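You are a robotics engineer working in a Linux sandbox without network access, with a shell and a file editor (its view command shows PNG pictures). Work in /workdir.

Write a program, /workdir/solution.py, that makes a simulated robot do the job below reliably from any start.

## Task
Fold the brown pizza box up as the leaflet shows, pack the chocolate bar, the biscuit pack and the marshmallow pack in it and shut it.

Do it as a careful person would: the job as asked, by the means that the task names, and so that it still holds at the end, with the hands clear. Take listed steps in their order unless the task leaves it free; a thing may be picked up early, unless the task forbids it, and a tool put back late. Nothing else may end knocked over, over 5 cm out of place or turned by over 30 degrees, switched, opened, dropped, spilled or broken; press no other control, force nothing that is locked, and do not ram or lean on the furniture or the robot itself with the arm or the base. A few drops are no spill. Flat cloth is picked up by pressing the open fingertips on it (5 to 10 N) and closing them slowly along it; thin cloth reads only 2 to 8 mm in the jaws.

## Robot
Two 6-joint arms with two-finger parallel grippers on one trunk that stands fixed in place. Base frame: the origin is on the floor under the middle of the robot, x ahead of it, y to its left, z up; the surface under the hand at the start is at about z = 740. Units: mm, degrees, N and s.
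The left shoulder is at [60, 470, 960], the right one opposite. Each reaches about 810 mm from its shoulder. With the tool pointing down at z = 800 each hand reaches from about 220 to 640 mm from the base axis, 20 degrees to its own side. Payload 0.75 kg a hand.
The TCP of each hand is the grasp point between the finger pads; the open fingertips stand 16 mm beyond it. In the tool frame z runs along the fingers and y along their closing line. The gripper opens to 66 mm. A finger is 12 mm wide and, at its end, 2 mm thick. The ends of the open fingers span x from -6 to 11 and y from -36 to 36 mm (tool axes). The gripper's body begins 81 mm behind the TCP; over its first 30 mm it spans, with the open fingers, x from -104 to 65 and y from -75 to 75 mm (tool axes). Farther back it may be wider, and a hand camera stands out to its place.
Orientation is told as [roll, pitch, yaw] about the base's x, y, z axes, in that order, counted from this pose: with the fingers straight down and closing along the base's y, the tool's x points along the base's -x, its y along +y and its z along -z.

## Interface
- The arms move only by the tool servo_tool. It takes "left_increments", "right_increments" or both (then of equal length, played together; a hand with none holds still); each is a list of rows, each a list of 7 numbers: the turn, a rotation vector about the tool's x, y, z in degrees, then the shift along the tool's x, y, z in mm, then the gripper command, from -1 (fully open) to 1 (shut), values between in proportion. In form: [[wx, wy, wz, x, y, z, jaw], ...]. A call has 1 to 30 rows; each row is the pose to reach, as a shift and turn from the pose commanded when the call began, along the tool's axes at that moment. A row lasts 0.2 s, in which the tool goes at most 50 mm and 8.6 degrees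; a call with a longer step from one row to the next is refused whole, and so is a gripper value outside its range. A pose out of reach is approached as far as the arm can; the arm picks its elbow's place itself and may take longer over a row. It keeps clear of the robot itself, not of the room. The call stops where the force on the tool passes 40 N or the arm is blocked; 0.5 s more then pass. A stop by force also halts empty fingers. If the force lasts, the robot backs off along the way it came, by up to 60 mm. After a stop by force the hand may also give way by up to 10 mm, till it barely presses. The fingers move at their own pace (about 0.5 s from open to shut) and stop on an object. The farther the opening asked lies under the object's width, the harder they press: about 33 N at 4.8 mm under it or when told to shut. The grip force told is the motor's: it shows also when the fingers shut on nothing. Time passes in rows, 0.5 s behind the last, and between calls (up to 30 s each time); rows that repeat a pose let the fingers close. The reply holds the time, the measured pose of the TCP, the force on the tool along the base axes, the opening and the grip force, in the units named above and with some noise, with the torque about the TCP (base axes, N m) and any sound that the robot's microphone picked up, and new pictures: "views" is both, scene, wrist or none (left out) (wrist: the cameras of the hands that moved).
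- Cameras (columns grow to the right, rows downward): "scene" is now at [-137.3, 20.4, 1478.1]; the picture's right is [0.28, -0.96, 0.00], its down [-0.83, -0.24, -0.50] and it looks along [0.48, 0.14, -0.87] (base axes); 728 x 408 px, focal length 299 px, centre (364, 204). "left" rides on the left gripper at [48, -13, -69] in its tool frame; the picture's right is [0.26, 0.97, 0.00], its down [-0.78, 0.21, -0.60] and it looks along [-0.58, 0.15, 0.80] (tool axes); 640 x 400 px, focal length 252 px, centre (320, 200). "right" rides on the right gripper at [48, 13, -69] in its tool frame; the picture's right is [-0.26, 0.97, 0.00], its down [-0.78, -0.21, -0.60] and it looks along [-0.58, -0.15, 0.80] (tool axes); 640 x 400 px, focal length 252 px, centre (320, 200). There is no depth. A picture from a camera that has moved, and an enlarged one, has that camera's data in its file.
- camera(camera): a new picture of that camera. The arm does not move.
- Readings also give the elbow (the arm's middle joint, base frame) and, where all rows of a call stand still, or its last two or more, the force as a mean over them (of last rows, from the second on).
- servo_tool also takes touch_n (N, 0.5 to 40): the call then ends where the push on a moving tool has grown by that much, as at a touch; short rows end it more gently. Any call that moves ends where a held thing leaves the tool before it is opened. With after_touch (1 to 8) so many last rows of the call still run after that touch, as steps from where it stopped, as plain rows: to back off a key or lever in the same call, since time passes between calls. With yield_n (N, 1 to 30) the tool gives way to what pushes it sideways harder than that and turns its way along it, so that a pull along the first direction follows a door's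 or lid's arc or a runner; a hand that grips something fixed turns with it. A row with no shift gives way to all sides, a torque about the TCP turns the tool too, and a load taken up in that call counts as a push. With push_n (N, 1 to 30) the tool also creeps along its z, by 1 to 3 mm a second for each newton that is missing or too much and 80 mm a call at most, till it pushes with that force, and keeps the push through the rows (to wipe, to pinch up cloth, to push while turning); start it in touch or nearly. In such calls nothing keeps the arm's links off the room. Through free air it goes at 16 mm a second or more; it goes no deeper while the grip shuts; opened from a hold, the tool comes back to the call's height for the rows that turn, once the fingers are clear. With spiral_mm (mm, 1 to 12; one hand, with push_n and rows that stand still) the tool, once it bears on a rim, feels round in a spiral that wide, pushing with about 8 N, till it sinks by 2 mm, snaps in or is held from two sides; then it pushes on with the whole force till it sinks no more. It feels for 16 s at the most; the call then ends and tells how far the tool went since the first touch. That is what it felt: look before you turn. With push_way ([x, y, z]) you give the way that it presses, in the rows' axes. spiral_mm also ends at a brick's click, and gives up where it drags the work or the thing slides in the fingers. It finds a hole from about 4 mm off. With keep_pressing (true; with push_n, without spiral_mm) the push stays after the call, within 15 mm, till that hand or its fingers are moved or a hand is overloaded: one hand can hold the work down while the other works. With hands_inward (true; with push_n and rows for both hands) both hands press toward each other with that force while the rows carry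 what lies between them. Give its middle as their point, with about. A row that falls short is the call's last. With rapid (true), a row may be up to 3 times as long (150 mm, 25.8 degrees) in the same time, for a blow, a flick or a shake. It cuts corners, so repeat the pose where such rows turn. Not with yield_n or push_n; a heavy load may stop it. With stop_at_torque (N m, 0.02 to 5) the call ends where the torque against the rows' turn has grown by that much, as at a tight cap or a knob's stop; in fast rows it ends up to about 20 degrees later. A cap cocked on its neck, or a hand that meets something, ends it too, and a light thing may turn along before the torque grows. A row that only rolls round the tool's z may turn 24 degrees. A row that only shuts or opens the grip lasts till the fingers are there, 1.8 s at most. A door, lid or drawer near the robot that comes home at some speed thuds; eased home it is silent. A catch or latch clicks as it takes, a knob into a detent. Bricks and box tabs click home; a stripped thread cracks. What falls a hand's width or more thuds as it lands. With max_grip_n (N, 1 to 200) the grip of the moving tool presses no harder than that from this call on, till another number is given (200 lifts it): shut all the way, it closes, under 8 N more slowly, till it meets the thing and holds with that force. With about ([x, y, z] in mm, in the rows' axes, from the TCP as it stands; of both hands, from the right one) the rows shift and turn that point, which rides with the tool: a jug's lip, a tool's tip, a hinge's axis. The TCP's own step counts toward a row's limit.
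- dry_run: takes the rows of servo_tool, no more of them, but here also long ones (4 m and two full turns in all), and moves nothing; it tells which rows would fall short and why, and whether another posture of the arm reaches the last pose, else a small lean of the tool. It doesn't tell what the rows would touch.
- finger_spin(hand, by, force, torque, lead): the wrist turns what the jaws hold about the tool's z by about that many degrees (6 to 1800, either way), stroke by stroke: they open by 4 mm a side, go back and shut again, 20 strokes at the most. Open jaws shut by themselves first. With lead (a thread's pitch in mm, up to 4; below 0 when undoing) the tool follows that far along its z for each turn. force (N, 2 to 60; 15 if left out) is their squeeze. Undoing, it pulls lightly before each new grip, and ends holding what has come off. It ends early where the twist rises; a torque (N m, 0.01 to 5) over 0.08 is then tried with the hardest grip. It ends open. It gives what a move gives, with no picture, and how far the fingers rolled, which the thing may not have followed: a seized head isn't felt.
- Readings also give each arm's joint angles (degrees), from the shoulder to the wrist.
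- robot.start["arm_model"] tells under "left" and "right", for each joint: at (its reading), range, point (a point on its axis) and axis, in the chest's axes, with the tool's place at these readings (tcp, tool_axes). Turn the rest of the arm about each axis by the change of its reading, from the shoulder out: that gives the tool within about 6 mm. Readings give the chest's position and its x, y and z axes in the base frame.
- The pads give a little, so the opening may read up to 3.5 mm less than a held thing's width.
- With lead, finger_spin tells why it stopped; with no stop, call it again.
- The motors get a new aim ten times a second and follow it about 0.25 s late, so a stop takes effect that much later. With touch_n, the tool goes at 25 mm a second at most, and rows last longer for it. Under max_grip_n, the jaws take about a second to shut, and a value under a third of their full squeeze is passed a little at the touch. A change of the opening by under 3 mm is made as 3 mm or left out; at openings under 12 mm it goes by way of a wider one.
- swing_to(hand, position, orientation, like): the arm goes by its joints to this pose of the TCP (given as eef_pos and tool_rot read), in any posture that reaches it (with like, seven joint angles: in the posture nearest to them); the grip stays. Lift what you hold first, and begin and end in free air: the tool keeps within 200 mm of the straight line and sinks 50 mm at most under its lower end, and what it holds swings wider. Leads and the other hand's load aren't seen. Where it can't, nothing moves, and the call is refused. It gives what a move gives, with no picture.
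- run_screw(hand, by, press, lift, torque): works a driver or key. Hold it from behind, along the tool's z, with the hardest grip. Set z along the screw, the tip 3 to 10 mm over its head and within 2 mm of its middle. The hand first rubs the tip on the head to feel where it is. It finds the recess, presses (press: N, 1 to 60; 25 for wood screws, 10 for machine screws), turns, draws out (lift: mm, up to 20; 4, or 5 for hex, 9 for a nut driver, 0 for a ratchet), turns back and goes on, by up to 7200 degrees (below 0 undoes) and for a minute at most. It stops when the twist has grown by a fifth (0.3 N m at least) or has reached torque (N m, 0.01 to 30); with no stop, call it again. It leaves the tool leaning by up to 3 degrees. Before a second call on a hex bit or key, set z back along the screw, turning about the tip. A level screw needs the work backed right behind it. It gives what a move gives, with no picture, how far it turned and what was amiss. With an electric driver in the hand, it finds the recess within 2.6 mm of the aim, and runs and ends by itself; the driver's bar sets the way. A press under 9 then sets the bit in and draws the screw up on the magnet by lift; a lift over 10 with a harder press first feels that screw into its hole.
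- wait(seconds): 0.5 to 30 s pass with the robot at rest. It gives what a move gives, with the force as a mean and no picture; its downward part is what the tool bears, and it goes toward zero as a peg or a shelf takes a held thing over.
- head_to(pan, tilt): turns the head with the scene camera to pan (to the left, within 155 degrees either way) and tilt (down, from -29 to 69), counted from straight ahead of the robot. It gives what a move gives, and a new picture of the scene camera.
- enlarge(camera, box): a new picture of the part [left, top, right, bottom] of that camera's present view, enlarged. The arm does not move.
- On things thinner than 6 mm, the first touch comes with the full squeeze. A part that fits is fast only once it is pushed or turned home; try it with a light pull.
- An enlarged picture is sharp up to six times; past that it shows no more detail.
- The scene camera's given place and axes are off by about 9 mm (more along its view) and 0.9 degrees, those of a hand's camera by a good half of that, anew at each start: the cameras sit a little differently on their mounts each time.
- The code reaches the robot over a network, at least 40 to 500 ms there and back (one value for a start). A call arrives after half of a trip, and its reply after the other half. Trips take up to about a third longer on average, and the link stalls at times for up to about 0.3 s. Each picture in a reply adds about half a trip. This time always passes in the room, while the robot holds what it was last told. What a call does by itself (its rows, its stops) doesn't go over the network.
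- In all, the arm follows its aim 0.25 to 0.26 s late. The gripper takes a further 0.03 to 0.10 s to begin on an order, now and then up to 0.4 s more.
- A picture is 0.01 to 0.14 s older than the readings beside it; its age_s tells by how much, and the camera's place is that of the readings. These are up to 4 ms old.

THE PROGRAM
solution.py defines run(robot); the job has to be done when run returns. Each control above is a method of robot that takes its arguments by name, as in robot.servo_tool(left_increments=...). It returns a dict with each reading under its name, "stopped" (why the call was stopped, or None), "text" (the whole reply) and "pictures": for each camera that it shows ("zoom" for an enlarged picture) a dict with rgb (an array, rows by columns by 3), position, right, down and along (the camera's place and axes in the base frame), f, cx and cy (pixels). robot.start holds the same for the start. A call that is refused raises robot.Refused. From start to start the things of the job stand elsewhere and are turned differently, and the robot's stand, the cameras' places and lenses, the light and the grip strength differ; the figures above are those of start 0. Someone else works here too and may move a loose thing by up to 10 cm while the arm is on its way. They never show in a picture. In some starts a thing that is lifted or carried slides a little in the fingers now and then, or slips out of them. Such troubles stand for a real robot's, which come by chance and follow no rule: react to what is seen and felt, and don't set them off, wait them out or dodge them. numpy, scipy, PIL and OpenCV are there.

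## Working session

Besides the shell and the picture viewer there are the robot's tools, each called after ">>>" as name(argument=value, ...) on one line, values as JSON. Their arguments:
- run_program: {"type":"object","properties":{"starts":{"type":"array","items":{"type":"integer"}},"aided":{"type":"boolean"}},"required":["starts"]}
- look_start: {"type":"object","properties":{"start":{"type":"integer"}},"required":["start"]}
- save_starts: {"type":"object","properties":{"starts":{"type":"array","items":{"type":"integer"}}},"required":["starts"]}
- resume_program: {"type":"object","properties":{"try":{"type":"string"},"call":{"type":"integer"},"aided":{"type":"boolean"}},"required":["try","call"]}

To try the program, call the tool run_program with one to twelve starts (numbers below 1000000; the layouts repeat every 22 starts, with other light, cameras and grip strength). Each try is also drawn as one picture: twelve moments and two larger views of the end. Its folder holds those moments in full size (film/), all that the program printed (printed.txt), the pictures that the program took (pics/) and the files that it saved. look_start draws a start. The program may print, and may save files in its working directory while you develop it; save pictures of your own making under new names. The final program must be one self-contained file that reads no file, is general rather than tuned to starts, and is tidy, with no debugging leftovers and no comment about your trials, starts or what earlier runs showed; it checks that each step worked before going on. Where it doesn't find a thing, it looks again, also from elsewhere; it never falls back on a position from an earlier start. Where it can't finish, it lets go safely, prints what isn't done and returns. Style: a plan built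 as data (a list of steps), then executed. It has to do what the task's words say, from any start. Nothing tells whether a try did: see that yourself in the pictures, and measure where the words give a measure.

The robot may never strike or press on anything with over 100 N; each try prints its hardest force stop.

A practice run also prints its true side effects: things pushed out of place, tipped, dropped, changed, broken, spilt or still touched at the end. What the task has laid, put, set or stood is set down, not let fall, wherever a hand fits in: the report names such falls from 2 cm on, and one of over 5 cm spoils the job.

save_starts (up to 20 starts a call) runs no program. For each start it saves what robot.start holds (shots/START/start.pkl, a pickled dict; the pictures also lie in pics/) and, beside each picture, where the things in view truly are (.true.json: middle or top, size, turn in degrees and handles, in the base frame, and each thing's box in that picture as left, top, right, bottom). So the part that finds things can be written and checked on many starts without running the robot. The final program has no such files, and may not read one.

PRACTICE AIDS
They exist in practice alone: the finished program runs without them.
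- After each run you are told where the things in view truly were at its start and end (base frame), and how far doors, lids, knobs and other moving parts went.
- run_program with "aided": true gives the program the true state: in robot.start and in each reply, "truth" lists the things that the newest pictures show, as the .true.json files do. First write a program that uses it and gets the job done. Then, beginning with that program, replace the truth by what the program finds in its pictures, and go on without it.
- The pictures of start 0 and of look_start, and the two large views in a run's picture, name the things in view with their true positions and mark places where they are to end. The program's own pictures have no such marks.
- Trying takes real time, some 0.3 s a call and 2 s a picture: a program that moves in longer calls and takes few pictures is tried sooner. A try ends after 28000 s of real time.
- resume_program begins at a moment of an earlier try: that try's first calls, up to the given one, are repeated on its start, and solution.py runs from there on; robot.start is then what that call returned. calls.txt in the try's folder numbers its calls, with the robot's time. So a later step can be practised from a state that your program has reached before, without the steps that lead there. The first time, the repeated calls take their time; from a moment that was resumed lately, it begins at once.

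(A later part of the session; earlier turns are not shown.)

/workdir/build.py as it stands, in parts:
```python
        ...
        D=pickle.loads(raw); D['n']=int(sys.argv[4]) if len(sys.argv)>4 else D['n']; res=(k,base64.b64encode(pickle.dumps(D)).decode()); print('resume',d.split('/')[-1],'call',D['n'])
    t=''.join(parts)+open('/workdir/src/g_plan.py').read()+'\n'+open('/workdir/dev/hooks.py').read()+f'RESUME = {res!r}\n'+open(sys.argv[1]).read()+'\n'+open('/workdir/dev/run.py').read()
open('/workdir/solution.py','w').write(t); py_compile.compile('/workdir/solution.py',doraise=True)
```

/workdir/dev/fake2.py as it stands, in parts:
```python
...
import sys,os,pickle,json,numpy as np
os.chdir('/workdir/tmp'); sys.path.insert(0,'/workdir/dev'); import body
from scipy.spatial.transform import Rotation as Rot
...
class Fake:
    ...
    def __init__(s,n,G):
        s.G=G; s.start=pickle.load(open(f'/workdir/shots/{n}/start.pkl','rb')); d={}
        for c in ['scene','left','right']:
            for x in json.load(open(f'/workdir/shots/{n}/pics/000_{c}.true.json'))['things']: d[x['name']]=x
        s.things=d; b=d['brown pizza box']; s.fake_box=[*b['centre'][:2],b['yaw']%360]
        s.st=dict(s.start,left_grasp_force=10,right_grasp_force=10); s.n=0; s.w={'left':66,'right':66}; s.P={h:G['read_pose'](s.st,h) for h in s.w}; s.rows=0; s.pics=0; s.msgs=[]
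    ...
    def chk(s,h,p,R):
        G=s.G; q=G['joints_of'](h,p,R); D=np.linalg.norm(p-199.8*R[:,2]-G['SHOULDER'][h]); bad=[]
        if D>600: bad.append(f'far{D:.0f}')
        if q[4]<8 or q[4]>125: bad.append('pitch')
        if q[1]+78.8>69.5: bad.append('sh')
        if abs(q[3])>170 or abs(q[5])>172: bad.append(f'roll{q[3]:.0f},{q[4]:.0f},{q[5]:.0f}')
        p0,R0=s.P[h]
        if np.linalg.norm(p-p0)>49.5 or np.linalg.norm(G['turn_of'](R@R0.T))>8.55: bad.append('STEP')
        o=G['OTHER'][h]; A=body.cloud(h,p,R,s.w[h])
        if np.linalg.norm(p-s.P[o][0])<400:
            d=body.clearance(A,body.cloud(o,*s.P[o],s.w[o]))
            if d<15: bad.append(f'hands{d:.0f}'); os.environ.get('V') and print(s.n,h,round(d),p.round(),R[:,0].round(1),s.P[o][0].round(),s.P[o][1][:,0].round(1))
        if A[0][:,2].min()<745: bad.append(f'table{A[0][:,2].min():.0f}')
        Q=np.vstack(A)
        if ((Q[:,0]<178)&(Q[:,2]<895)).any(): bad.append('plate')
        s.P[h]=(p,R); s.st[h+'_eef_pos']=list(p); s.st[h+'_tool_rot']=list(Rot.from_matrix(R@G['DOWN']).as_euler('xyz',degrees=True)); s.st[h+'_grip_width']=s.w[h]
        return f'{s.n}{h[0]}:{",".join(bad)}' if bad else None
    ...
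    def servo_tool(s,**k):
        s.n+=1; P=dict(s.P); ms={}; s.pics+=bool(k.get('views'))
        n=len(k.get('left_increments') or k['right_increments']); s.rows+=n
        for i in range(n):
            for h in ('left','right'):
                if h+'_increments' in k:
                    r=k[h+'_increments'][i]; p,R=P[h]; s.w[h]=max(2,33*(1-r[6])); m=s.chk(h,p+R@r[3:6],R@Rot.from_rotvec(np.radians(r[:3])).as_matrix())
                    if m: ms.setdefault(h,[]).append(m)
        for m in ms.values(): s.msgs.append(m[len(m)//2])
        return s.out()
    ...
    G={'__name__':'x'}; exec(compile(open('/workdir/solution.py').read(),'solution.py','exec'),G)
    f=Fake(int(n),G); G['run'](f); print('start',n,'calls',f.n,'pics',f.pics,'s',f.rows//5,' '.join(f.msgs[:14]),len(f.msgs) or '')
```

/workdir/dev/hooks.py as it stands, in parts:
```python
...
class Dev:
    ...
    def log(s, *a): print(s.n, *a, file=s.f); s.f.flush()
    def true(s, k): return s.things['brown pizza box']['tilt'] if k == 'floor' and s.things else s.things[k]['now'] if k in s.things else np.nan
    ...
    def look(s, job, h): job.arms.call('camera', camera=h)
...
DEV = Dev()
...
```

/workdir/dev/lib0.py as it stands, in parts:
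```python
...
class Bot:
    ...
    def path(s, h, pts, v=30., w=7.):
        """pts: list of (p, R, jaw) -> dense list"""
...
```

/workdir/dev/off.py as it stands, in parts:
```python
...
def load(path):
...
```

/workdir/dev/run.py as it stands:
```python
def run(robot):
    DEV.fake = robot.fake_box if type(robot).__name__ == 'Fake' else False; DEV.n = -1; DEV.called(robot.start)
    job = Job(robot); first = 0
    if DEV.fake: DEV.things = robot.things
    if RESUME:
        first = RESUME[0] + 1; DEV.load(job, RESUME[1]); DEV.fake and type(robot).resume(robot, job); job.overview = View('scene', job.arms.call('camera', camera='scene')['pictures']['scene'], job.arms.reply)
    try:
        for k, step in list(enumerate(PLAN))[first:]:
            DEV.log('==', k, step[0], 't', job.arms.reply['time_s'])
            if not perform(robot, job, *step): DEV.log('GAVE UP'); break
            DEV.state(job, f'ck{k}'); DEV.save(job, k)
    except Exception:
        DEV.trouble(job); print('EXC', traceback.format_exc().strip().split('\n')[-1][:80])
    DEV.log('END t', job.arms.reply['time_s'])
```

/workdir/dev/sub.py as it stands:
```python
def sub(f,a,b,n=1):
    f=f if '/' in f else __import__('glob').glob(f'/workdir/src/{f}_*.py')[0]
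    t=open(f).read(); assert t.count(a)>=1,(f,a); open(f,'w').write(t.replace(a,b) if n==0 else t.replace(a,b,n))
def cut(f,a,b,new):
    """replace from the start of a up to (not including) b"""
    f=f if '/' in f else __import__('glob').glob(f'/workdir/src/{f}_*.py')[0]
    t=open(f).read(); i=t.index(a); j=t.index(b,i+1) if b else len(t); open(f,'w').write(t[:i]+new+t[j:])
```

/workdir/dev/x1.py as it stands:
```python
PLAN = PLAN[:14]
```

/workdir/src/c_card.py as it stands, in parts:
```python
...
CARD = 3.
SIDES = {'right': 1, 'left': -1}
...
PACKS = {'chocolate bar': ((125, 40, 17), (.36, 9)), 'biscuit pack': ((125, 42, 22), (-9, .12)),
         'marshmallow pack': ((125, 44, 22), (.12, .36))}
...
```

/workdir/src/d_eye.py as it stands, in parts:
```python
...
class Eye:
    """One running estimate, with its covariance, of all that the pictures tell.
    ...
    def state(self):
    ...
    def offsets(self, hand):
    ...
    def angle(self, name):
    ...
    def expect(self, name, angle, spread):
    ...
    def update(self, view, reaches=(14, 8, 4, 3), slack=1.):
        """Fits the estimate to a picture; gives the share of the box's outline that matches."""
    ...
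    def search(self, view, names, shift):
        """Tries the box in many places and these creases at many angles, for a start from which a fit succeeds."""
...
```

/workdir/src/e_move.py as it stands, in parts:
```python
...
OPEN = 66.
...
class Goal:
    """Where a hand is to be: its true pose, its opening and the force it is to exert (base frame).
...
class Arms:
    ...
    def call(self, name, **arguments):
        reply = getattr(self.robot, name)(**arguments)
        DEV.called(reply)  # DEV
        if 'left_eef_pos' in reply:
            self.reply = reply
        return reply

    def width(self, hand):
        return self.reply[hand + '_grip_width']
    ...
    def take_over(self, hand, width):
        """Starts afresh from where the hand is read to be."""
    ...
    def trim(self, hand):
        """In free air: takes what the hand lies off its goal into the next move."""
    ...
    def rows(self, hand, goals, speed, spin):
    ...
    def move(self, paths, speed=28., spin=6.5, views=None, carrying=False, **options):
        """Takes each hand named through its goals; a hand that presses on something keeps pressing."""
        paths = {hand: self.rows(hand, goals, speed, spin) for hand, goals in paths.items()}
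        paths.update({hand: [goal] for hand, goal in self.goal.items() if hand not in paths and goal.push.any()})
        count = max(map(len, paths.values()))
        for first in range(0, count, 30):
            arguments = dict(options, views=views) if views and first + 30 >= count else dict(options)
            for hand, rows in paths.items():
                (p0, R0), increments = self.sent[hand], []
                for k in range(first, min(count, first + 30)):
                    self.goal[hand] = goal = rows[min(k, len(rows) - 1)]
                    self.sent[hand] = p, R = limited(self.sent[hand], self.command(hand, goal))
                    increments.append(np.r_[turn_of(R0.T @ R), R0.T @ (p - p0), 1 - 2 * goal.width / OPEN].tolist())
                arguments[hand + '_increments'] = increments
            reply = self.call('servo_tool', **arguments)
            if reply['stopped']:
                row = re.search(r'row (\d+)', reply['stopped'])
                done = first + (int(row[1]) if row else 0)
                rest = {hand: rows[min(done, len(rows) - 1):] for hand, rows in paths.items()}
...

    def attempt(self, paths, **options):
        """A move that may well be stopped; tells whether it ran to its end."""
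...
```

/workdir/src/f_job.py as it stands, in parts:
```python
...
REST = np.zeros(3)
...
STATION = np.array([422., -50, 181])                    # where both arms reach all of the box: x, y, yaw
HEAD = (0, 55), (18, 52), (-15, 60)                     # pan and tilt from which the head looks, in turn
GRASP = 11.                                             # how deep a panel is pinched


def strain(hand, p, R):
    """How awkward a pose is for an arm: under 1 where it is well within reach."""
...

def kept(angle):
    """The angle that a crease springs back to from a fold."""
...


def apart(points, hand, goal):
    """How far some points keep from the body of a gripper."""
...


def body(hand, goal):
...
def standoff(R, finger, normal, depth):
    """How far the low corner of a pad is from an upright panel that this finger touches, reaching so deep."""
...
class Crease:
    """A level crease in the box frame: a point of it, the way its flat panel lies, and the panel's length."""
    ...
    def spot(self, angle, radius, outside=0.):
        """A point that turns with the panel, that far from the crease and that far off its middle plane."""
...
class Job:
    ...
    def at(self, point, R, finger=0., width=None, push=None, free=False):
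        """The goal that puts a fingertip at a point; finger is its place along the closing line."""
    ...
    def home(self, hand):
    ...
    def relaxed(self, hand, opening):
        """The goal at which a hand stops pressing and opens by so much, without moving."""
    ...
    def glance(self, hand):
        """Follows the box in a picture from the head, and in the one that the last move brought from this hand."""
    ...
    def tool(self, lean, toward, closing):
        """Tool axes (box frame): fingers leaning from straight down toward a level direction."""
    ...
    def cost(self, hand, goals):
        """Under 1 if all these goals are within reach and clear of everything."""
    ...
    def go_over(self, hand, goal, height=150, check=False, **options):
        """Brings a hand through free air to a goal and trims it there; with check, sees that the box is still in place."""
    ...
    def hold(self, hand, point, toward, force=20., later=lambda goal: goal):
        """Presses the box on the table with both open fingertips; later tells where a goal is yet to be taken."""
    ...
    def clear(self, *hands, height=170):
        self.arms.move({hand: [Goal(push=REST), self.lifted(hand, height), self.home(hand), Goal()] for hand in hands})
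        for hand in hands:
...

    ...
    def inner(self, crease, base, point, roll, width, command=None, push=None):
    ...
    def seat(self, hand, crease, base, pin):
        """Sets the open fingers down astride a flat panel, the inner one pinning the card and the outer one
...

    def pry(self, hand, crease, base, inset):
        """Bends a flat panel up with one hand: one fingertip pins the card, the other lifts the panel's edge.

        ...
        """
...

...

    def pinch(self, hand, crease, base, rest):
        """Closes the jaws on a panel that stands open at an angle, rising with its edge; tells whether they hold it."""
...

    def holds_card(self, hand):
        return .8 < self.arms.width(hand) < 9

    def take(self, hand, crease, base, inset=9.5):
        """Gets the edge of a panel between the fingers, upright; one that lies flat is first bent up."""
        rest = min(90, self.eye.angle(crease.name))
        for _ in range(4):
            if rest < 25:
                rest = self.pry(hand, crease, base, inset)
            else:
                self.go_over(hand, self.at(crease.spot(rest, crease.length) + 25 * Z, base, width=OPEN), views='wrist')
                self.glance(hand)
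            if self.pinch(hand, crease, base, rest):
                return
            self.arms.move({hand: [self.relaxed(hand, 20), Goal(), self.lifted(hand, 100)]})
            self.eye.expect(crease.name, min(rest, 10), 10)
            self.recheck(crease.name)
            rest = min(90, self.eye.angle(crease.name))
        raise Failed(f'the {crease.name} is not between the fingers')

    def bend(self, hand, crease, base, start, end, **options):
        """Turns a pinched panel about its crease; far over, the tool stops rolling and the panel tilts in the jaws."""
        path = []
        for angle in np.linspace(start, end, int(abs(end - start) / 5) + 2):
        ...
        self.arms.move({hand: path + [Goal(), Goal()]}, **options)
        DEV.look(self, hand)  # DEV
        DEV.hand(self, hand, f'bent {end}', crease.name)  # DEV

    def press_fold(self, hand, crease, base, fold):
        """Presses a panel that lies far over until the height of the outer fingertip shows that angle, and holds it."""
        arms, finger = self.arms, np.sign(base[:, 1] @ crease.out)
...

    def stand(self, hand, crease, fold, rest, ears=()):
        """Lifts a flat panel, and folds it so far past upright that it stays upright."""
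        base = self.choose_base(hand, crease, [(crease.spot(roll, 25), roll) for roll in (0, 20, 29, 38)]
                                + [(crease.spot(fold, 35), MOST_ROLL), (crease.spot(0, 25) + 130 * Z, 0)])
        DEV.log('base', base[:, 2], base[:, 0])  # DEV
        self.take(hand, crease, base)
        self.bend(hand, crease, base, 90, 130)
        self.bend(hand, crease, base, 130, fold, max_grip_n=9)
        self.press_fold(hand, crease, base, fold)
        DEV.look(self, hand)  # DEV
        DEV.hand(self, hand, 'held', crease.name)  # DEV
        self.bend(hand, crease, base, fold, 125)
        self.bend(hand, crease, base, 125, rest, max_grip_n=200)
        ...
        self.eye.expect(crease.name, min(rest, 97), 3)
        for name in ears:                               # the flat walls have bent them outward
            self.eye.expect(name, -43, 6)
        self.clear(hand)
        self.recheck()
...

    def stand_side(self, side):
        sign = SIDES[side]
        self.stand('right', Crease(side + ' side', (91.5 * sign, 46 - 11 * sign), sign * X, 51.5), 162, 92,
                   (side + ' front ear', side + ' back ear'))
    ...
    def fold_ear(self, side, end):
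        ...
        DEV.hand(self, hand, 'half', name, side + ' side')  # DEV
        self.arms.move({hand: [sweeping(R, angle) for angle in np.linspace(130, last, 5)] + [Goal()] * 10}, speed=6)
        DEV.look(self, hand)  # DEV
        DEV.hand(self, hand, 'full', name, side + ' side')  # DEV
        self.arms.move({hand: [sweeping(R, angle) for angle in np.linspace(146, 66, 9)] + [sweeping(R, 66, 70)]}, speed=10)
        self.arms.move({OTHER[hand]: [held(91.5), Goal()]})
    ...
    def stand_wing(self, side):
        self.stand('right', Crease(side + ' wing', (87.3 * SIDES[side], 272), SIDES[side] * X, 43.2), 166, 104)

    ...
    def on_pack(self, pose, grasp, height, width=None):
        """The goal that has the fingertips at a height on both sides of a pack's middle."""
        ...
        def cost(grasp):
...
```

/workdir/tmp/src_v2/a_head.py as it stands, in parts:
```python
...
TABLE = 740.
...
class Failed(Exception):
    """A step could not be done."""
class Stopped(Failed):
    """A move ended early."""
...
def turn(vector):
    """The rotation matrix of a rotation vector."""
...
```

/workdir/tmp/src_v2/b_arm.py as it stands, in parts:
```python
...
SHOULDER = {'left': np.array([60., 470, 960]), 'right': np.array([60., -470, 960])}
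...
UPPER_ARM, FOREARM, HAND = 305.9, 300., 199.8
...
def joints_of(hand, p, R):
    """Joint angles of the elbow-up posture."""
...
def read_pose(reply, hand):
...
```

```bash
cd /workdir; sed -n '255,259p' runs/069_start19/calls.txt | cut -c1-250; cat > tmp/t.py <<'E'
import sys; sys.path.insert(0,'/workdir/dev')
from off import *
s=pickle.load(open('/workdir/shots/19/start.pkl','rb'))
for j in s['arm_model']['left']['joints'] if 'joints' in s['arm_model']['left'] else s['arm_model']['left']: print(j)
print(s['left_joint angles'], joints_of('left',*read_pose(s,'left')))
for f in ['v255_left','v273_left']:
    d,e,v=load(f'/workdir/runs/069_start19/{f}.pkl'); print(d['reply']['left_joint angles'], v.q['left'], e.offsets('left'), read_pose(d['reply'],'left')[1][:,2]*10, read_pose(d['reply'],'left')[0])
E
python3 tmp/t.py; grep -l "out of reach" runs/0[5-7]*/log.txt; grep -h "out of reach" runs/0[5-7]*/log.txt | cut -c1-220
```

```text
255 624.8 s enlarge
256 626.5 s servo_tool
257 632.4 s servo_tool
258 632.8 s camera
259 636.9 s servo_tool
at
range
point
axis
slides
tcp
tool_axes
[39.5, 2.7, 0.0, 89.3, 0.0, 88.8, 39.3] [-39.5 -76.1  78.1   0.1  88.7 -39.3]
[30.1, 53.3, 0.0, 54.3, 35.9, 58.7, 102.3] [ -30.1  -25.6   43.2  -35.9   58.7 -102.4] [ 0.1  0.  -0.1  0.2  1.3 -0.2] [-0.  -5.8 -8.2] [545.5  73.1 838.1]
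[30.0, 52.5, 0.0, 55.6, 36.0, 58.2, 101.6] [ -30.   -26.3   44.4  -35.9   58.2 -101.7] [ 0.1  0.  -0.1  0.2  1.3 -0.2] [-0.  -5.8 -8.2] [544.   75.  839.1]
runs/065_start14/log.txt
runs/069_start15/log.txt
runs/069_start19/log.txt
runs/069_start4/log.txt
runs/069_start7/log.txt
runs/070_start7/log.txt
447    TEXT ['left hand out of reach, approached as far as the arm can: row 5 (row 5: joint 6 at its end (1 is at the shoulder); short by 7.0 mm and 1.0 degrees)']
449    TEXT ['left hand out of reach, approached as far as the arm can: row 3 (row 3: joint 6 at its end (1 is at the shoulder); short by 6.0 mm and 1.0 degrees)']
451    TEXT ['left hand out of reach, approached as far as the arm can: row 3 (row 3: joint 6 at its end (1 is at the shoulder); short by 8.0 mm and 0.0 degrees)']
453    TEXT ['left hand out of reach, approached as far as the arm can: row 2 (row 2: joint 6 at its end (1 is at the shoulder); short by 3.0 mm and 6.0 degrees)']
454    TEXT ['left hand out of reach, approached as far as the arm can: row 1 (row 1: joint 6 at its end (1 is at the shoulder); short by 1.0 mm and 6.0 degrees)']
234    TEXT ['right hand out of reach, approached as far as the arm can: row 30 (row 30: joint 4 at its end (1 is at the shoulder); short by 5.0 mm and 2.0 degrees)']
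256    TEXT ['left hand out of reach, approached as far as the arm can: row 2 (row 2: joint 2 at its end (1 is at the shoulder); short by 5.0 mm and 0.0 degrees)']
274    TEXT ['left hand out of reach, approached as far as the arm can: row 3 (row 3: joint 2 at its end (1 is at the shoulder); short by 10.0 mm and 0.0 degrees)']
126    TEXT ['left hand out of reach, approached as far as the arm can: row 5 (row 5: joint 2 at its end (1 is at the shoulder); short by 9.0 mm and 0.0 degrees)']
240    TEXT ['right hand out of reach, approached as far as the arm can: row 30 (row 30: joint 4 at its end (1 is at the shoulder); short by 5.0 mm and 2.0 degrees)']
252    TEXT ['right hand out of reach, approached as far as the arm can: row 28 (row 28: joint 4 at its end (1 is at the shoulder); short by 4.0 mm and 3.0 degrees)']
263    TEXT ['right hand out of reach, approached as far as the arm can: row 28 (row 28: joint 4 at its end (1 is at the shoulder); short by 4.0 mm and 4.0 degrees)']
275    TEXT ['right hand out of reach, approached as far as the arm can: row 26 (row 26: joint 4 at its end (1 is at the shoulder); short by 3.0 mm and 3.0 degrees)']
464    TEXT ["right hand out of reach, approached as far as the arm can: row 5 (row 5: the arm would meet the robot's body; short by 7.0 mm and 1.0 degrees)", 'stops so far: 1, the hardest at 54 N']
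468    TEXT ["right hand out of reach, approached as far as the arm can: row 2 (row 2: the arm would meet the robot's body; short by 3.0 mm and 0.0 degrees)", 'stops so far: 1, the hardest at 54 N']
488    TEXT ["right hand out of reach, approached as far as the arm can: row 5 (row 5: the arm would meet the robot's body; short by 4.0 mm and 1.0 degrees)", 'stops so far: 1, the hardest at 54 N']
492    TEXT ["right hand out of reach, approached as far as the arm can: row 3 (row 3: the arm would meet the robot's body; short by 3.0 mm and 0.0 degrees)", 'stops so far: 1, the hardest at 54 N']
513    TEXT ["right hand out of reach, approached as far as the arm can: row 5 (row 5: the arm would meet the robot's body; short by 4.0 mm and 0.0 degrees)", 'stops so far: 1, the hardest at 54 N']
515    TEXT ["right hand out of reach, approached as far as the arm can: row 3 (row 3: the arm would meet the robot's body; short by 3.0 mm and 0.0 degrees)", 'stops so far: 1, the hardest at 54 N']
560    TEXT ["right hand out of reach, approached as far as the arm can: row 5 (row 5: the arm would meet the robot's body; short by 6.0 mm and 1.0 degrees)", 'stops so far: 1, the hardest at 54 N']
564    TEXT ["right hand out of reach, approached as far as the arm can: row 2 (row 2: the arm would meet the robot's body; short by 3.0 mm and 0.0 degrees)", 'stops so far: 1, the hardest at 54 N']
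571    TEXT ["right hand out of reach, approached as far as the arm can: row 3 (row 3: the arm would meet the robot's body; short by 3.0 mm and 0.0 degrees)", 'stops so far: 1, the hardest at 54 N']
```

```bash
cd /workdir; cat > tmp/t.py <<'E'
import sys; sys.path.insert(0,'/workdir/dev')
from off import *
s=pickle.load(open('/workdir/shots/19/start.pkl','rb'))
m=s['arm_model']['left']; print(m['at'], m['range'])
d=pickle.load(open('/workdir/runs/069_start19/s258.pkl','rb'))
print(d['goal']['left']['R'][:,2]*10)
class R: start=s
job=Job(R); vars(job.eye).update(d['eye']); job.arms.goal={h:Goal(**g) for h,g in d['goal'].items()}
sign,end,hand=-1,-1,'left'
def sweeping(R, angle, lift=0.):
    outer, E = np.sign(sign * R[0, 1]), turn(Z * sign * end * angle)
    normal = sign * E @ X
    point = [93.5 * sign, 93.2 * end, 32 + lift] + 40 * end * E @ Y + (CARD / 2 + standoff(R, -outer, normal, 19)) * normal
    width = np.clip(95.5 - sign * point[0] + np.interp(angle, (124, 142), (12, 0)), 14, OPEN)
    return job.at(point, R, -outer * width / 2, width)
for lean in (15,25,35,40,45):
  for s_ in (1,-1):
    R=job.tool(lean,Y,s_*X); g=sweeping(R,-62); print(lean,s_,g.p,joints_of(hand,g.p,g.R),round(np.linalg.norm(g.p-HAND*g.R[:,2]-SHOULDER[hand])),round(strain(hand,g.p,g.R),2),round(job.cost(hand, [sweeping(R, angle) for angle in (-62, 40, 100, 154)]),2))
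E
python3 tmp/t.py
```

```text
[39.49, 2.72, 0.0, 89.28, -0.02, 88.77, 39.27] [[-175.0, 175.0], [-104.0, 70.0], [0.0, 0.0], [2.0, 178.0], [-175.0, 175.0], [-105.0, 126.0], [-175.0, 175.0]]
[-0.3 -5.7 -8.2]
15 1 [567.5  32.7 789.5] [ -37.1   -5.3    6.6  -12.5   80.3 -123.1] 640 1.84 1.84
15 -1 [567.3  27.9 790.8] [-37.4  -5.4   6.6 -12.5  80.4  56.6] 643 1.89 1.89
25 1 [569.2  32.5 789.5] [ -34.5   -4.2    6.6  -21.9   75.  -118.3] 623 1.59 1.59
25 -1 [569.   28.  791.6] [-34.9  -4.4   6.6 -21.8  75.   61.2] 626 1.62 1.62
35 1 [571.2  31.6 789. ] [ -32.1   -2.6    6.6  -32.1   70.3 -112.4] 610 1.39 1.39
35 -1 [571.   27.5 791.8] [-32.4  -2.8   6.6 -32.   70.4  67.1] 612 1.42 1.42
40 1 [572.4  30.7 788.5] [ -30.9   -1.5    6.6  -37.6   68.3 -109. ] 605 1.43 1.43
40 -1 [572.2  26.9 791.7] [-31.3  -1.8   6.6 -37.4  68.4  70.5] 607 1.41 1.41
45 1 [573.8  29.3 787.9] [ -29.9   -3.9   13.8  -44.5   64.  -102.6] 602 1.34 1.34
45 -1 [573.6  25.8 791.4] [-30.2  -3.   11.3 -43.9  64.9  75.9] 603 1.37 1.37
```

```bash
cd /workdir; cat > tmp/t.py <<'E'
import sys; sys.path.insert(0,'/workdir/dev')
from off import *
for n in range(22):
    s=pickle.load(open(f'/workdir/shots/{n}/start.pkl','rb')); d={}
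    for c in ['scene','left','right']:
        for x in json.load(open(f'/workdir/shots/{n}/pics/000_{c}.true.json'))['things']: d[x['name']]=x
    class R: start=s
    job=Job(R); job.eye.x[Eye.BOX]=STATION
    out=[]
    for name in PACKS:
        pose=np.array([*d[name]['centre'][:2],d[name]['yaw']]); low=PACKS[name][0][2]-13
        def cost(g,h='left'):
            G=job.on_pack(pose,g,low); return max(strain(h,G.p,G.R),2+(TABLE-body(h,G)[:,2].min())/30)
        g=min(((l,f,sd) for l in range(0,46,5) for f in (0,180) for sd in (1,-1)),key=cost)
        out.append(f'{pose[0]:.0f},{pose[1]:.0f},{pose[2]%180:.0f} r{np.linalg.norm(pose[:2]-[60,470]):.0f} {g[0]} {cost(g):.1f}')
    b=d['brown pizza box']; oth=[f"{k[:7]} {v['centre'][0]:.0f},{v['centre'][1]:.0f}" for k,v in d.items() if k not in PACKS and 'box' not in k and 'centre' in v]
    print(n,f"box {b['centre'][0]:.0f},{b['centre'][1]:.0f},{b['yaw']%360:.0f} |",' | '.join(out),'|',*oth)
E
python3 tmp/t.py
```

```text
0 box 374,-32,157 | 315,269,124 r325 20 -0.3 | 423,298,111 r402 10 -0.2 | 528,350,77 r483 5 0.1 |
1 box 362,-20,183 | 323,336,59 r295 25 0.1 | 520,216,3 r525 15 0.1 | 592,326,46 r551 30 0.4 |
2 box 416,-28,167 | 250,296,106 r258 35 0.7 | 335,285,78 r331 25 -0.3 | 497,266,111 r482 5 0.1 |
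3 box 472,-42,180 | 362,315,119 r339 20 -0.2 | 511,312,88 r478 15 0.0 | 621,256,51 r600 30 0.9 |
4 box 418,-15,182 | 315,324,135 r294 20 -0.3 | 441,355,83 r398 20 -0.2 | 556,320,75 r518 5 0.3 |
5 box 372,-40,157 | 275,259,72 r301 30 0.4 | 449,408,99 r394 15 -0.2 | 431,251,173 r431 5 -0.1 |
6 box 389,-4,165 | 344,293,112 r335 20 -0.3 | 452,337,95 r414 10 -0.2 | 551,293,95 r522 25 0.2 |
7 box 466,-68,181 | 562,355,2 r515 10 0.2 | 369,295,0 r355 15 -0.3 | 568,227,166 r563 20 0.3 |
8 box 353,-161,155 | 606,248,9 r589 25 0.4 | 466,71,145 r569 20 0.3 | 650,111,70 r691 35 2.4 |
9 box 386,-4,172 | 321,344,24 r290 25 -0.2 | 450,285,92 r432 5 -0.1 | 565,338,79 r522 5 0.3 |
10 box 385,-90,203 | 308,230,177 r345 20 -0.2 | 371,362,27 r329 20 -0.3 | 451,258,176 r445 0 -0.1 |
11 box 438,-28,166 | 262,233,106 r311 30 0.3 | 394,261,70 r394 20 -0.2 | 570,267,161 r549 15 0.2 |
12 box 370,-39,187 | 311,282,112 r314 20 -0.3 | 531,270,97 r512 25 0.1 | 622,261,76 r600 20 1.2 |
13 box 470,-28,198 | 381,236,3 r397 10 -0.2 | 485,260,88 r474 15 -0.0 | 606,256,144 r586 20 0.4 |
14 box 388,-53,184 | 351,333,80 r322 25 -0.1 | 461,275,65 r446 5 -0.1 | 577,292,71 r547 0 0.5 |
15 box 450,-85,195 | 369,263,92 r372 15 -0.2 | 543,279,73 r519 5 0.3 | 685,267,78 r657 20 2.1 |
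16 box 392,-30,186 | 338,309,94 r321 20 -0.2 | 448,266,98 r438 5 -0.1 | 586,280,36 r559 30 0.4 |
17 box 379,-68,191 | 324,289,125 r320 20 -0.3 | 474,273,67 r458 5 -0.0 | 650,206,102 r646 40 1.0 |
18 box 403,-93,165 | 339,286,55 r334 25 0.0 | 578,252,89 r562 25 0.5 | 480,368,14 r432 5 -0.1 |
19 box 412,-27,146 | 323,265,82 r333 20 -0.2 | 432,344,132 r393 10 -0.2 | 599,239,146 r586 20 0.4 |
20 box 461,6,160 | 343,273,101 r345 20 -0.3 | 470,279,45 r452 0 -0.1 | 623,298,15 r589 30 0.4 |
21 box 443,-88,201 | 395,243,85 r405 10 -0.1 | 465,300,93 r439 5 -0.1 | 670,276,84 r640 35 1.7 |
```

```bash
cd /workdir; ./S 067 '.' 190 | tail -42; tail -3 runs/067_start14/printed.txt; python3 dev/m.py 2>&1 | tail -1; cat dev/m.py
```

```text
# 067_start14
0 TEXT ['4.14 times; it has an f, cx and cy of its own']
429 == 7 swing
431 style (50, 1) [25.5 -1.1]
434 over r [-37 -6 113] [29 -7 112] F [3 4 1] w 66.0 g 0.1 back 90.5 lid 59.2 flap 52.2 rw 97.8 lw 96.7
436 swung box [426.5 -50.5 178. ] 0.89 [426.0, -45.0, 741.0] 178.0 0 lid 59~1/59 flap 54~1/52 rbe 84~0/84 rw 98~1/98 lw 98~0/97
436 ck7 box [426.5 -50.5 178. ] 0.89 [426.0, -45.0, 741.0] 178.0 0 lid 59~1/59 flap 54~1/52 rbe 84~0/84 rw 98~1/98 lw 98~0/97
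436 == 8 tuck
438 above l [0 -67 180] [0 -90 157] F [5 -3 0] w 33.0 g 0.1 back 90.5 lid 59.5 flap 52.2 rw 97.8 lw 96.7
440 taken l [-2 -63 152] [-2 -86 128] F [1 0 1] w 33.0 g 0.1 back 90.3 lid 62.5 flap 57.2 rw 97.8 lw 96.7
443 backed r [-35 110 36] [31 109 36] F [2 2 1] w 66.0 g 0.0 back 90.1 lid 62.6 flap 57.2 rw 97.8 lw 96.7
443 box [426.3 -50.6 177.9] 0.85 [425.0, -45.0, 741.0] 178.0 0 lid 62~1/63 flap 54~1/57 rbe 84~0/90 rw 98~1/98 lbe 87~0/90 lw 98~0/97
445 guided -2.2 l [-4 -59 119] [-3 -82 95] F [2 -6 1] w 33.3 g 1.3 back 87.8 lid 75.0 flap 86.8 rw 97.8 lw 96.7
445 r [-36 109 37] [30 109 37] F [-1 3 -2] w 66.0 g 0.1
445 miss [-3.4 -0.1 6.1]
447 guided -2.2 l [-5 -61 106] [-5 -84 83] F [-3 -2 1] w 33.1 g 1.4 back 86.7 lid 79.8 flap 87.2 rw 97.8 lw 96.7
447 r [-37 110 37] [29 110 37] F [0 3 -2] w 66.0 g 0.0
447 miss [-5.4 0.2 6.1]
449 guided -2.2 l [-5 -62 94] [-5 -86 71] F [0 -3 0] w 33.1 g 0.9 back 86.7 lid 80.3 flap 91.0 rw 97.8 lw 96.7
449 r [-37 110 37] [29 110 37] F [-1 3 -2] w 66.0 g 0.1
449 miss [-5.1 -0.3 6.3]
451 guided -2.2 l [-5 -62 85] [-5 -85 61] F [-2 -3 1] w 33.3 g 1.3 back 86.8 lid 83.0 flap 93.6 rw 97.8 lw 96.7
451 r [-37 110 37] [29 110 37] F [0 4 -1] w 66.0 g 0.1
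451 miss [-5.4 0.4 6.6]
453 rolled l [-7 -62 84] [-7 -116 62] F [-1 1 0] w 58.0 g 0.0 back 86.8 lid 83.7 flap 91.4 rw 97.8 lw 96.7
458 pressed l [-5 -65 48] [-5 -120 27] F [0 0 9] w 58.8 g 2.3 back 87.7 lid 94.4 flap 83.9 rw 97.2 lw 96.3
460 off l [-8 -64 122] [-7 -118 102] F [0 0 -3] w 58.0 g 0.1 back 87.7 lid 94.4 flap 83.9 rw 97.2 lw 96.3
463 box [426.7 -49.8 177.7] 0.95 [426.0, -44.0, 741.0] 178.0 0 back 89~0/88 lid 90~8/94 flap 90~3/84 rbe 84~0/90 rw 98~1/97 lbe 87~0/90 lw 98~0/96
465 ck8 box [426.6 -49.8 177.7] 0.95 [426.0, -44.0, 741.0] 178.0 0 back 89~0/88 lid 90~9/94 flap 90~3/84 rbe 84~0/90 rw 98~1/97 lbe 87~0/90 lw 98~0/96
IndexError: list index out of range
"""m.py RUN COLS SCALE glob.. (globs relative to the run folder; RUN = number or number_start)"""
import sys,glob
from PIL import Image, ImageDraw
d=glob.glob(f'/workdir/runs/{sys.argv[1]}*')[0]; cols=int(sys.argv[2]); sc=float(sys.argv[3]); fs=[]
for p in sys.argv[4:]: fs+=sorted(f for f in glob.glob(f'{d}/{p}*')+glob.glob(f'{d}/*/{p}*') if f[-4:] in('.png','.jpg'))
W,H=int(640*sc),int(400*sc); im=Image.new('RGB',(W*cols,H*((len(fs)+cols-1)//cols)))
for k,f in enumerate(fs):
    i=Image.open(f).convert('RGB')
    if f.endswith('png'): i=i.point(lambda v:int(255*(v/255)**.7))
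    s=min(W/i.width,H/i.height); i=i.resize((int(i.width*s),int(i.height*s)),Image.LANCZOS); ImageDraw.Draw(i).text((3,3),f.split('/')[-1][:-4],fill=(255,255,0)); im.paste(i,((k%cols)*W,(k//cols)*H))
im.save('/workdir/tmp/a.png')
```

```bash
cd /workdir; cp -r src tmp/src_v3; cat > tmp/e.py <<'E'
import sys; sys.path.insert(0,'/workdir/dev')
from sub import *
# A: rows that fall short
cut('e',"            if reply['stopped']:","        return reply\n\n    def attempt",'''            trouble = reply['stopped'] or ''.join(re.findall('.*out of reach.*', reply['text']))
            if trouble:
                row = re.search(r'row (\\d+)', trouble)
                done = first + (int(row[1]) if row else 0)
                rest = {hand: rows[min(done, len(rows) - 1):] for hand, rows in paths.items()}
                for hand in paths:
                    self.take_over(hand, rest[hand][0].width)
                if carrying or not row or 'held thing' not in trouble:
                    raise Stopped(f'a move ended early: {trouble}')
                return self.move(rest, speed, spin, views, **options)
''')
# C: pry / take
cut('f',"    def pry(self","    def pinch(self",'''    def pry(self, hand, crease, base, inset, grip):
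        """Bends a flat panel up with one hand: one fingertip pins the card, the other lifts the panel's edge.

        Tells whether the edge came off the table.
        """
        arms, pin, width = self.arms, crease.point - inset * crease.out + CARD / 2 * Z, crease.length + inset

        def goal(roll, command=None, push=None):
            return self.inner(crease, base, pin, roll, np.interp(roll, (10, 38), (width - 2, width - 5)), command, push)
        self.go_over(hand, self.inner(crease, base, pin + 25 * Z, 0, OPEN, OPEN), views='wrist')
        self.glance(hand)
        roll = self.seat(hand, crease, base, pin)
        DEV.hand(self, hand, f'seat {roll:.1f} {arms.goal[hand].push[2]:.0f}', crease.name)  # DEV
        arms.move({hand: [goal(roll, width - 18), Goal(), Goal(), Goal()]}, max_grip_n=grip)
        push, rolls = arms.goal[hand].push, roll + np.r_[-.8, -1.5, np.arange(-1.5, 7, .8)]
        lifted = arms.attempt({hand: [goal(roll) for roll in rolls]}) and arms.grip(hand) > 2
        lifted = lifted or DEV.fake  # DEV
        DEV.hand(self, hand, 'begun', crease.name)  # DEV
        if lifted:
            rolls = np.r_[np.arange(rolls[-1] + 1, 20), np.arange(20, 39, 2)]
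            arms.attempt({hand: [goal(roll, push=push * np.interp(roll, (10, 32), (1, .65))) for roll in rolls] + [Goal()] * 3})
            DEV.hand(self, hand, 'rolled', crease.name)  # DEV
        roll, width = rolls[-1], min(OPEN, arms.width(hand) + 4)
        arms.move({hand: [self.relaxed(hand, 4), Goal(), self.inner(crease, base, pin + 25 * Z, roll, width),
                          self.inner(crease, base, pin + 25 * Z, roll - 8, OPEN, OPEN), self.inner(crease, base, pin + 25 * Z, 0, OPEN), Goal()]},
                  spin=5, views='wrist')
        arms.trim(hand)
        if lifted:
            self.eye.expect(crease.name, max(PRIED, self.eye.angle(crease.name)), 6)
        return lifted

''')
cut('f',"    def take(self","    def bend(self",'''    def take(self, hand, crease, base, inset=9.5):
        """Gets the edge of a panel between the fingers, upright; one that lies flat is first bent up."""
        rest = min(90, self.eye.angle(crease.name))
        for grip in (11, 12, 11, 13, 12):
            if rest > 25:
                self.go_over(hand, self.at(crease.spot(rest, crease.length) + 25 * Z, base, width=OPEN), views='wrist')
            elif self.pry(hand, crease, base, inset, grip) or rest > 8:
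                rest = PRIED
            else:
                continue
            self.glance(hand)
            DEV.state(self, 'pried')  # DEV
            if self.pinch(hand, crease, base, rest):
                return self.eye.expect(crease.name, 50, 10)
            self.arms.move({hand: [self.relaxed(hand, 20), Goal(), self.lifted(hand, 100)]})
            rest = PRIED
            self.eye.expect(crease.name, rest, 10)
        raise Failed(f'the {crease.name} could not be lifted')

''')
sub('f',"GRASP = 11.                                             # how deep a panel is pinched\n","GRASP = 11.                                             # how deep a panel is pinched\nPRIED = 18.                                             # the angle at which a panel stays after it has been pried up\n")
cut('f',"def kept(angle)","def apart(","")
sub('f',"""        DEV.hand(self, hand, f'bent {end}', crease.name)  # DEV
""","""        DEV.hand(self, hand, f'bent {end}', crease.name)  # DEV
        if not self.holds_card(hand, 16):
            raise Failed(f'the {crease.name} has slipped from the fingers')
""")
sub('f',"""    def holds_card(self, hand):
        return .8 < self.arms.width(hand) < 9""","""    def holds_card(self, hand, most=9):
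        return .8 < self.arms.width(hand) < most""")
sub('f',"""    def stand(self, hand, crease, fold, rest, ears=()):
        \"\"\"Lifts a flat panel, and folds it so far past upright that it stays upright.\"\"\"
""","""    def stand(self, crease, anchor, fold, rest, ears=()):
        \"\"\"Lifts a flat panel while the left hand holds the blank at a spot, and folds it so far that it stays upright.\"\"\"
        hand = 'right'
        self.hold('left', np.array([*anchor, CARD]), Y)
""")
sub('f',"""        self.take(hand, crease, base)
        self.bend(hand, crease, base, 90, 130)
""","""        self.take(hand, crease, base)
        self.clear('left')
        self.bend(hand, crease, base, 90, 130)
        self.eye.expect(crease.name, 75, 12)
        for name in ears:                               # the flat walls bend them outward
            self.eye.expect(name, -43, 6)
""")
sub('f',"""        for name in ears:                               # the flat walls have bent them outward
            self.eye.expect(name, -43, 6)
""","")
sub('f',"self.stand('right', Crease(side + ' side', (91.5 * sign, 46 - 11 * sign), sign * X, 51.5), 162, 92,","self.stand(Crease(side + ' side', (91.5 * sign, 46 - 11 * sign), sign * X, 51.5), (0, -125), 162, 92,")
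sub('f',"self.stand('right', Crease(side + ' wing', (87.3 * SIDES[side], 272), SIDES[side] * X, 43.2), 166, 104)","self.stand(Crease(side + ' wing', (87.3 * SIDES[side], 272), SIDES[side] * X, 43.2), (0, 25), 166, 104)")
sub('f',"self.arms.move({hand: [Goal(push=REST), self.lifted(hand, height), self.home(hand), Goal()] for hand in hands})","self.arms.move({hand: [self.relaxed(hand, 0), self.lifted(hand, height), self.home(hand), Goal()] for hand in hands})")
E
python3 tmp/e.py; grep -n "def lifted" -A4 src/f_job.py; grep -h "bent" runs/069_start4/log.txt runs/069_start10/log.txt | sed 's/  */ /g' | cut -c1-120 | awk '{print $2,$3,$(NF-5),$(NF-4),$(NF-3),$(NF-2),$(NF-1),$NF}' | tr '\n' ';'
```

```text
78:    def lifted(self, hand, height):
79-        goal = self.arms.goal[hand]
80-        return Goal(goal.p + Z * max(0, TABLE + height - goal.p[2]), push=REST)
81-
82-    def relaxed(self, hand, opening):
bent 130 w 1.9 g 25.2 rs 128.8;bent 162 w 6.7 g 10.1 rs 145.1;bent 125 w 2.3 g 8.8 rs 125.3;bent 92 w 1.9 g 31.0 rs 92.8;bent 130 w 6.9 g 24.2 ls 100.3;bent 162 w 4.2 g 10.9 ls 142.0;bent 125 w 2.5 g 7.3 ls 125.8;bent 92 w 1.9 g 31.0 ls 91.1;bent 102 w 1.9 g 30.8 flap 101.0;bent 72 w 1.9 g 30.8 flap 71.5;bent 130 w 7.3 g 27.4 lw 95.7;bent 166 w 3.1 g 6.9 lw 128.4;bent 125 w 3.4 g 7.3 lw 114.6;bent 104 w 1.9 g 31.1 lw 97.5;bent 130 w 1.9 g 31.0 lw 127.8;bent 166 w 9.9 g 9.5 lw 160.1;bent 125 w 2.5 g 6.8 lw 122.7;bent 104 w 1.9 g 31.2 lw 101.5;bent 130 w 1.9 g 31.4 rw 130.4;bent 166 w 8.8 g 9.8 rw 164.7;bent 125 w 2.5 g 7.3 rw 127.2;bent 104 w 1.9 g 31.3 rw 104.7;bent 130 w 1.9 g 28.6 rs 128.6;bent 162 w 6.6 g 10.6 rs 145.1;bent 125 w 2.4 g 9.0 rs 125.1;bent 92 w 1.8 g 32.9 rs 92.7;bent 130 w 1.9 g 32.9 ls 128.1;bent 162 w 4.0 g 11.4 ls 139.6;bent 125 w 2.5 g 8.1 ls 123.0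;bent 92 w 1.8 g 33.3 ls 89.3;bent 102 w 1.8 g 33.3 flap 101.7;bent 72 w 1.9 g 32.9 flap 70.9;bent 130 w 6.1 g 25.4 lw 103.3;bent 166 w 9.3 g 11.0 lw 160.1;bent 125 w 2.5 g 7.7 lw 123.3;bent 104 w 1.8 g 33.1 lw 102.3;bent 130 w 1.9 g 22.5 rw 129.3;bent 166 w 8.8 g 11.4 rw 164.4;bent 125 w 2.5 g 7.4 rw 126.1;bent 104 w 1.8 g 33.4 rw 104.6;
```

```bash
cd /workdir; cat > tmp/e.py <<'E'
import sys; sys.path.insert(0,'/workdir/dev')
from sub import *
cut('f',"        def sweeping(R, angle, lift=0.):","        DEV.look(self, hand)  # DEV\n        DEV.hand(self, hand, 'half'",'''        def sweeping(style, angle, lift=0.):
            R, E = turn(Z * np.interp(angle, (-20, 70), (style[1], 0))) @ style[0], turn(Z * sign * end * angle)
            outer, normal = np.sign(sign * R[0, 1]), sign * E @ X
            point = [93.5 * sign, 93.2 * end, 32 + lift] + 40 * end * E @ Y + (CARD / 2 + standoff(R, -outer, normal, 19)) * normal
            width = np.clip(95.5 - sign * point[0] + np.interp(angle, (124, 142), (12, 0)), 14, OPEN)
            return self.at(point, R, -outer * width / 2, width)
        first, last = self.eye.angle(name) - 18, 154
        styles = [(self.tool(lean, -end * Y, s * X), -veer * end) for lean in range(15, 41, 5) for s in (1, -1) for veer in (0, 20, 35)]
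        style = min(styles, key=lambda style: 1 + style[0][2, 2] + abs(style[1]) / 200
                    + self.cost(hand, [sweeping(style, angle) for angle in (first, 0, 40, 100, last)]))
        DEV.log('style', style[0][:, 2] * 10, style[1], [round(self.cost(hand, [sweeping(style, angle)]), 1) for angle in (first, 0, 40, 100, last)])  # DEV
        above = sweeping(style, 0, 45)
        self.go_over(hand, Goal(above.p, above.R, OPEN), height=110, views='wrist')
        self.glance(hand)
        first = self.eye.angle(name) - 18
        self.arms.move({hand: [sweeping(style, first, 40), sweeping(style, first), Goal()]})
        self.arms.move({hand: [sweeping(style, angle) for angle in np.linspace(first, 124, 20)] + [Goal()]}, speed=9)
''')
sub('f',"[sweeping(R, angle) for angle in np.linspace(130, last, 5)]","[sweeping(style, angle) for angle in np.linspace(130, last, 5)]")
sub('f',"[sweeping(R, angle) for angle in np.linspace(146, 66, 9)] + [sweeping(R, 66, 70)]","[sweeping(style, angle) for angle in np.linspace(146, 66, 9)] + [sweeping(style, 66, 70)]")
sub('/workdir/dev/fake2.py',"s.fake_box=[*b['centre'][:2],b['yaw']%360]","s.fake_box=eval(os.environ['BOX']) if 'BOX' in os.environ else [*b['centre'][:2],b['yaw']%360]")
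sub('/workdir/dev/fake2.py',"if D>600: bad","if D>592: bad")
sub('/workdir/dev/fake2.py',"if q[1]+78.8>69.5: bad.append('sh')","if q[1]+78.8>67: bad.append(f'sh{q[1]+78.8:.0f}')")
sub('/workdir/dev/fake2.py',"s.n+=1; P=dict(s.P)","s.n+=1; s.n=s.G['DEV'].n+1; P=dict(s.P)")
sub('/workdir/dev/fake2.py',"os.chdir('/workdir/tmp');","D_=f'/workdir/tmp/f{os.environ.get(\"K\",0)}'; os.makedirs(D_,exist_ok=True); os.chdir(D_);")
E
python3 tmp/e.py; python3 build.py dev/x1.py; nproc; k=0; for b in "[422,-50,181]" "[433,-74,177.5]" "[433,-26,184.5]" "[411,-74,184.5]" "[411,-26,177.5]" "[433,-74,184.5]" "[433,-26,177.5]"; do k=$((k+1)); (K=$k BOX=$b python3 dev/fake2.py 14 2>&1 | sed "s/^/$b /" | cut -c1-300) & done; wait; grep -E "==|style" tmp/f2/log.txt | cut -c1-100
```

```text
2
[411,-74,184.5] start 14 calls 313 pics 111 s 553 173l:far593 174l:far593 187l:far594 222l:far593 248l:far593 286l:far593 311l:far598 7
[411,-26,177.5] start 14 calls 311 pics 111 s 552 306r:far594,pitch 307r:far594,pitch 309r:far594,pitch 3
[433,-26,184.5] start 14 calls 317 pics 111 s 562 54r:sh67 311r:far595 312r:far595 314r:far595 4
[433,-74,177.5] start 14 calls 315 pics 111 s 557 134l:far605,sh72 136l:far612,sh79 137l:far612,sh79 139l:far612,sh79 140l:far612,sh79 142l:far612,sh79 144l:far612,sh79 145l:far598,sh73 146l:far598,sh73 148l:far604 173l:far596 174l:far596 177l:far599,sh69 178l:far599,sh69 93
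[422,-50,181] start 14 calls 312 pics 111 s 552 310l:far596 1
[433,-74,184.5] start 14 calls 315 pics 111 s 554 136l:sh68 137l:sh68 139l:sh68 140l:sh68 142l:sh68 144l:sh68 169l:sh69 170l:sh69 173l:far603 174l:far594 186l:far596 187l:far608 189l:far596 191l:far594,sh70 81
[433,-26,177.5] start 14 calls 315 pics 111 s 565 215r:pitch 217r:pitch 220r:roll171,19,31 222r:roll180,17,23 224r:pitch 225r:pitch 310r:far608,pitch 311r:far608,pitch 313r:far593 314l:far592 10
0 == 0 find the blank t 0.0
2 == 1 find where the hands truly are t 0.0
9 == 2 stand the right side up t 0.0
47 == 3 stand the left side up t 0.0
85 == 4 fold the right front ear in t 0.0
88 style [ 0.   3.4 -9.4] 0 [0.5, 0.5, 0.5, 0.5, 0.5]
101 == 5 fold the left front ear in t 0.0
104 style [ 0.   6.4 -7.7] 20 [np.float64(1.0), np.float64(0.6), np.float64(0.6), np.float64(0.7), n
117 == 6 fold the right back ear in t 0.0
120 style [ 0.  -6.4 -7.7] 0 [np.float64(0.6), 0.5, 0.5, 0.5, np.float64(0.5)]
133 == 7 fold the left back ear in t 0.0
136 style [ 0.  -3.4 -9.4] 0 [np.float64(0.6), 0.5, 0.5, 0.5, 0.5]
149 == 8 raise the front wall t 0.0
174 == 9 roll the inner wall over and lock its tabs t 0.0
188 == 10 crease the back wall and fold the flap t 0.0
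224 == 11 fold the left wing t 0.0
263 == 12 fold the right wing t 0.0
302 == 13 raise the back wall t 0.0
```

```bash
cd /workdir; cat > tmp/e.py <<'E'
import sys; sys.path.insert(0,'/workdir/dev')
from sub import *
f='/workdir/dev/fake2.py'
sub(f,"        if D>592: bad","""        k=getattr(G['DEV'],'step',0); m=max((min(603-D,(70-q[1]-78.8)*3),h[0]+'f'),(q[4]*2,h[0]+'p'),((175-abs(q[3]))/2,h[0]+'r'),((175-abs(q[5]))/2,h[0]+'6'),key=lambda v:-v[0]); s.worst[k]=min(s.worst.get(k,(999,)),m)
        if D>592: bad""")
sub(f,"        s.G=G; s.start","        s.worst={}; s.G=G; s.start")
sub(f,"        Q=np.vstack(A)\n","        Q=np.vstack(A); s.worst[k]=min(s.worst[k],(np.maximum(Q[:,0]-170,Q[:,2]-880).min(),h[0]+'P'))\n")
sub(f,"f=Fake(int(n),G); G['run'](f); print(","f=Fake(int(n),G); G['run'](f); os.environ.get('W') and (print(' '.join(f'{k}:{v[0]:.0f}{v[1]}' for k,v in f.worst.items() if v[0]<25)) or sys.exit()); print(")
sub('/workdir/dev/run.py',"            DEV.log('==', k,","            DEV.step = k; DEV.log('==', k,")
E
python3 tmp/e.py; cat > dev/x3.py <<'E'
PLAN = [(a, None, c, d) for a, b, c, d in PLAN]
E
python3 build.py dev/x3.py; cat > tmp/g.sh <<'E'
K=$$ W=1 BOX=$1 python3 dev/fake2.py 14 2>&1 | tail -1 | sed "s/^/$1 /" | cut -c1-200; rm -rf tmp/f$$
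E
for b in "[410,-66,181]" "[410,-50,181]" "[410,-34,181]" "[422,-66,181]" "[422,-50,181]" "[422,-34,181]" "[434,-66,181]" "[434,-50,181]" "[434,-34,181]" "[422,-50,177]" "[422,-50,185]" "[422,-50,189]"; do echo "$b"; done | xargs -P2 -n1 bash tmp/g.sh | sort
```

```text
[410,-34,181] 1:20r6 2:21r6 3:15rf 4:18lP 5:25l6 6:16l6 10:23rf 13:10r6 17:18r6
[410,-50,181] 1:19r6 3:13rf 4:18lP 5:23l6 6:16l6 7:20r6 8:17lf 9:23lf 10:19l6 11:19l6 12:19l6 13:10r6 17:18r6
[410,-66,181] 1:18r6 2:20r6 3:22rf 4:18lP 5:22l6 6:19rP 7:16lf 8:11lf 9:12lf 10:14lf 11:14lf 12:14lf 13:3lf 14:22lf 15:24l6 16:18l6 17:18r6
[422,-34,181] 1:20r6 3:12rr 5:25l6 6:17l6 7:24r6 8:25lf 10:16rf 11:21l6 12:21l6 13:11r6 17:19r6
[422,-50,177] 1:19r6 3:25rf 6:19rP 7:2lf 8:22lf 9:11lf 10:16lf 11:16lf 12:16lf 13:1lf 14:18lf 16:19l6 17:17r6
[422,-50,181] 1:19r6 2:23r6 3:14rf 5:23l6 6:16l6 7:17lf 8:19lf 9:16lf 10:19l6 11:19l6 12:19l6 13:7lf 14:25lf 16:19l6 17:19r6
[422,-50,185] 1:20r6 2:25r6 3:13rr 4:20lP 5:22l6 6:18l6 8:16lf 9:21lf 10:17l6 11:17l6 12:17l6 13:12lf 14:24l6 15:24l6 17:20r6
[422,-50,189] 1:21r6 2:24l6 3:13rf 4:14lP 7:20r6 8:13lf 10:15l6 11:15l6 12:15l6 13:14r6 14:22l6 15:21l6 17:21r6
[422,-66,181] 1:19r6 3:12rf 5:21l6 6:20l6 7:7lf 8:5lf 9:4lf 10:7lf 11:7lf 12:7lf 13:18lf 14:15lf 15:24l6 16:18l6 17:18r6
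[434,-34,181] 1:21r6 3:13rr 5:24l6 6:18l6 7:16lf 8:18lf 9:19lf 10:21l6 11:21l6 12:21l6 13:9rf 17:20r6
[434,-50,181] 1:20r6 3:9rr 5:23l6 6:22l6 7:7lf 8:13lf 9:8lf 10:12lf 11:12lf 12:12lf 13:-1lf 14:18lf 16:19l6 17:20r6
[434,-66,181] 1:19r6 2:24r6 3:10rr 5:25l6 6:20l6 7:-5lf 8:10lf 9:-4lf 10:-0lf 11:-0lf 12:-0lf 13:10lf 14:7lf 15:24lf 16:18l6 17:19r6
```

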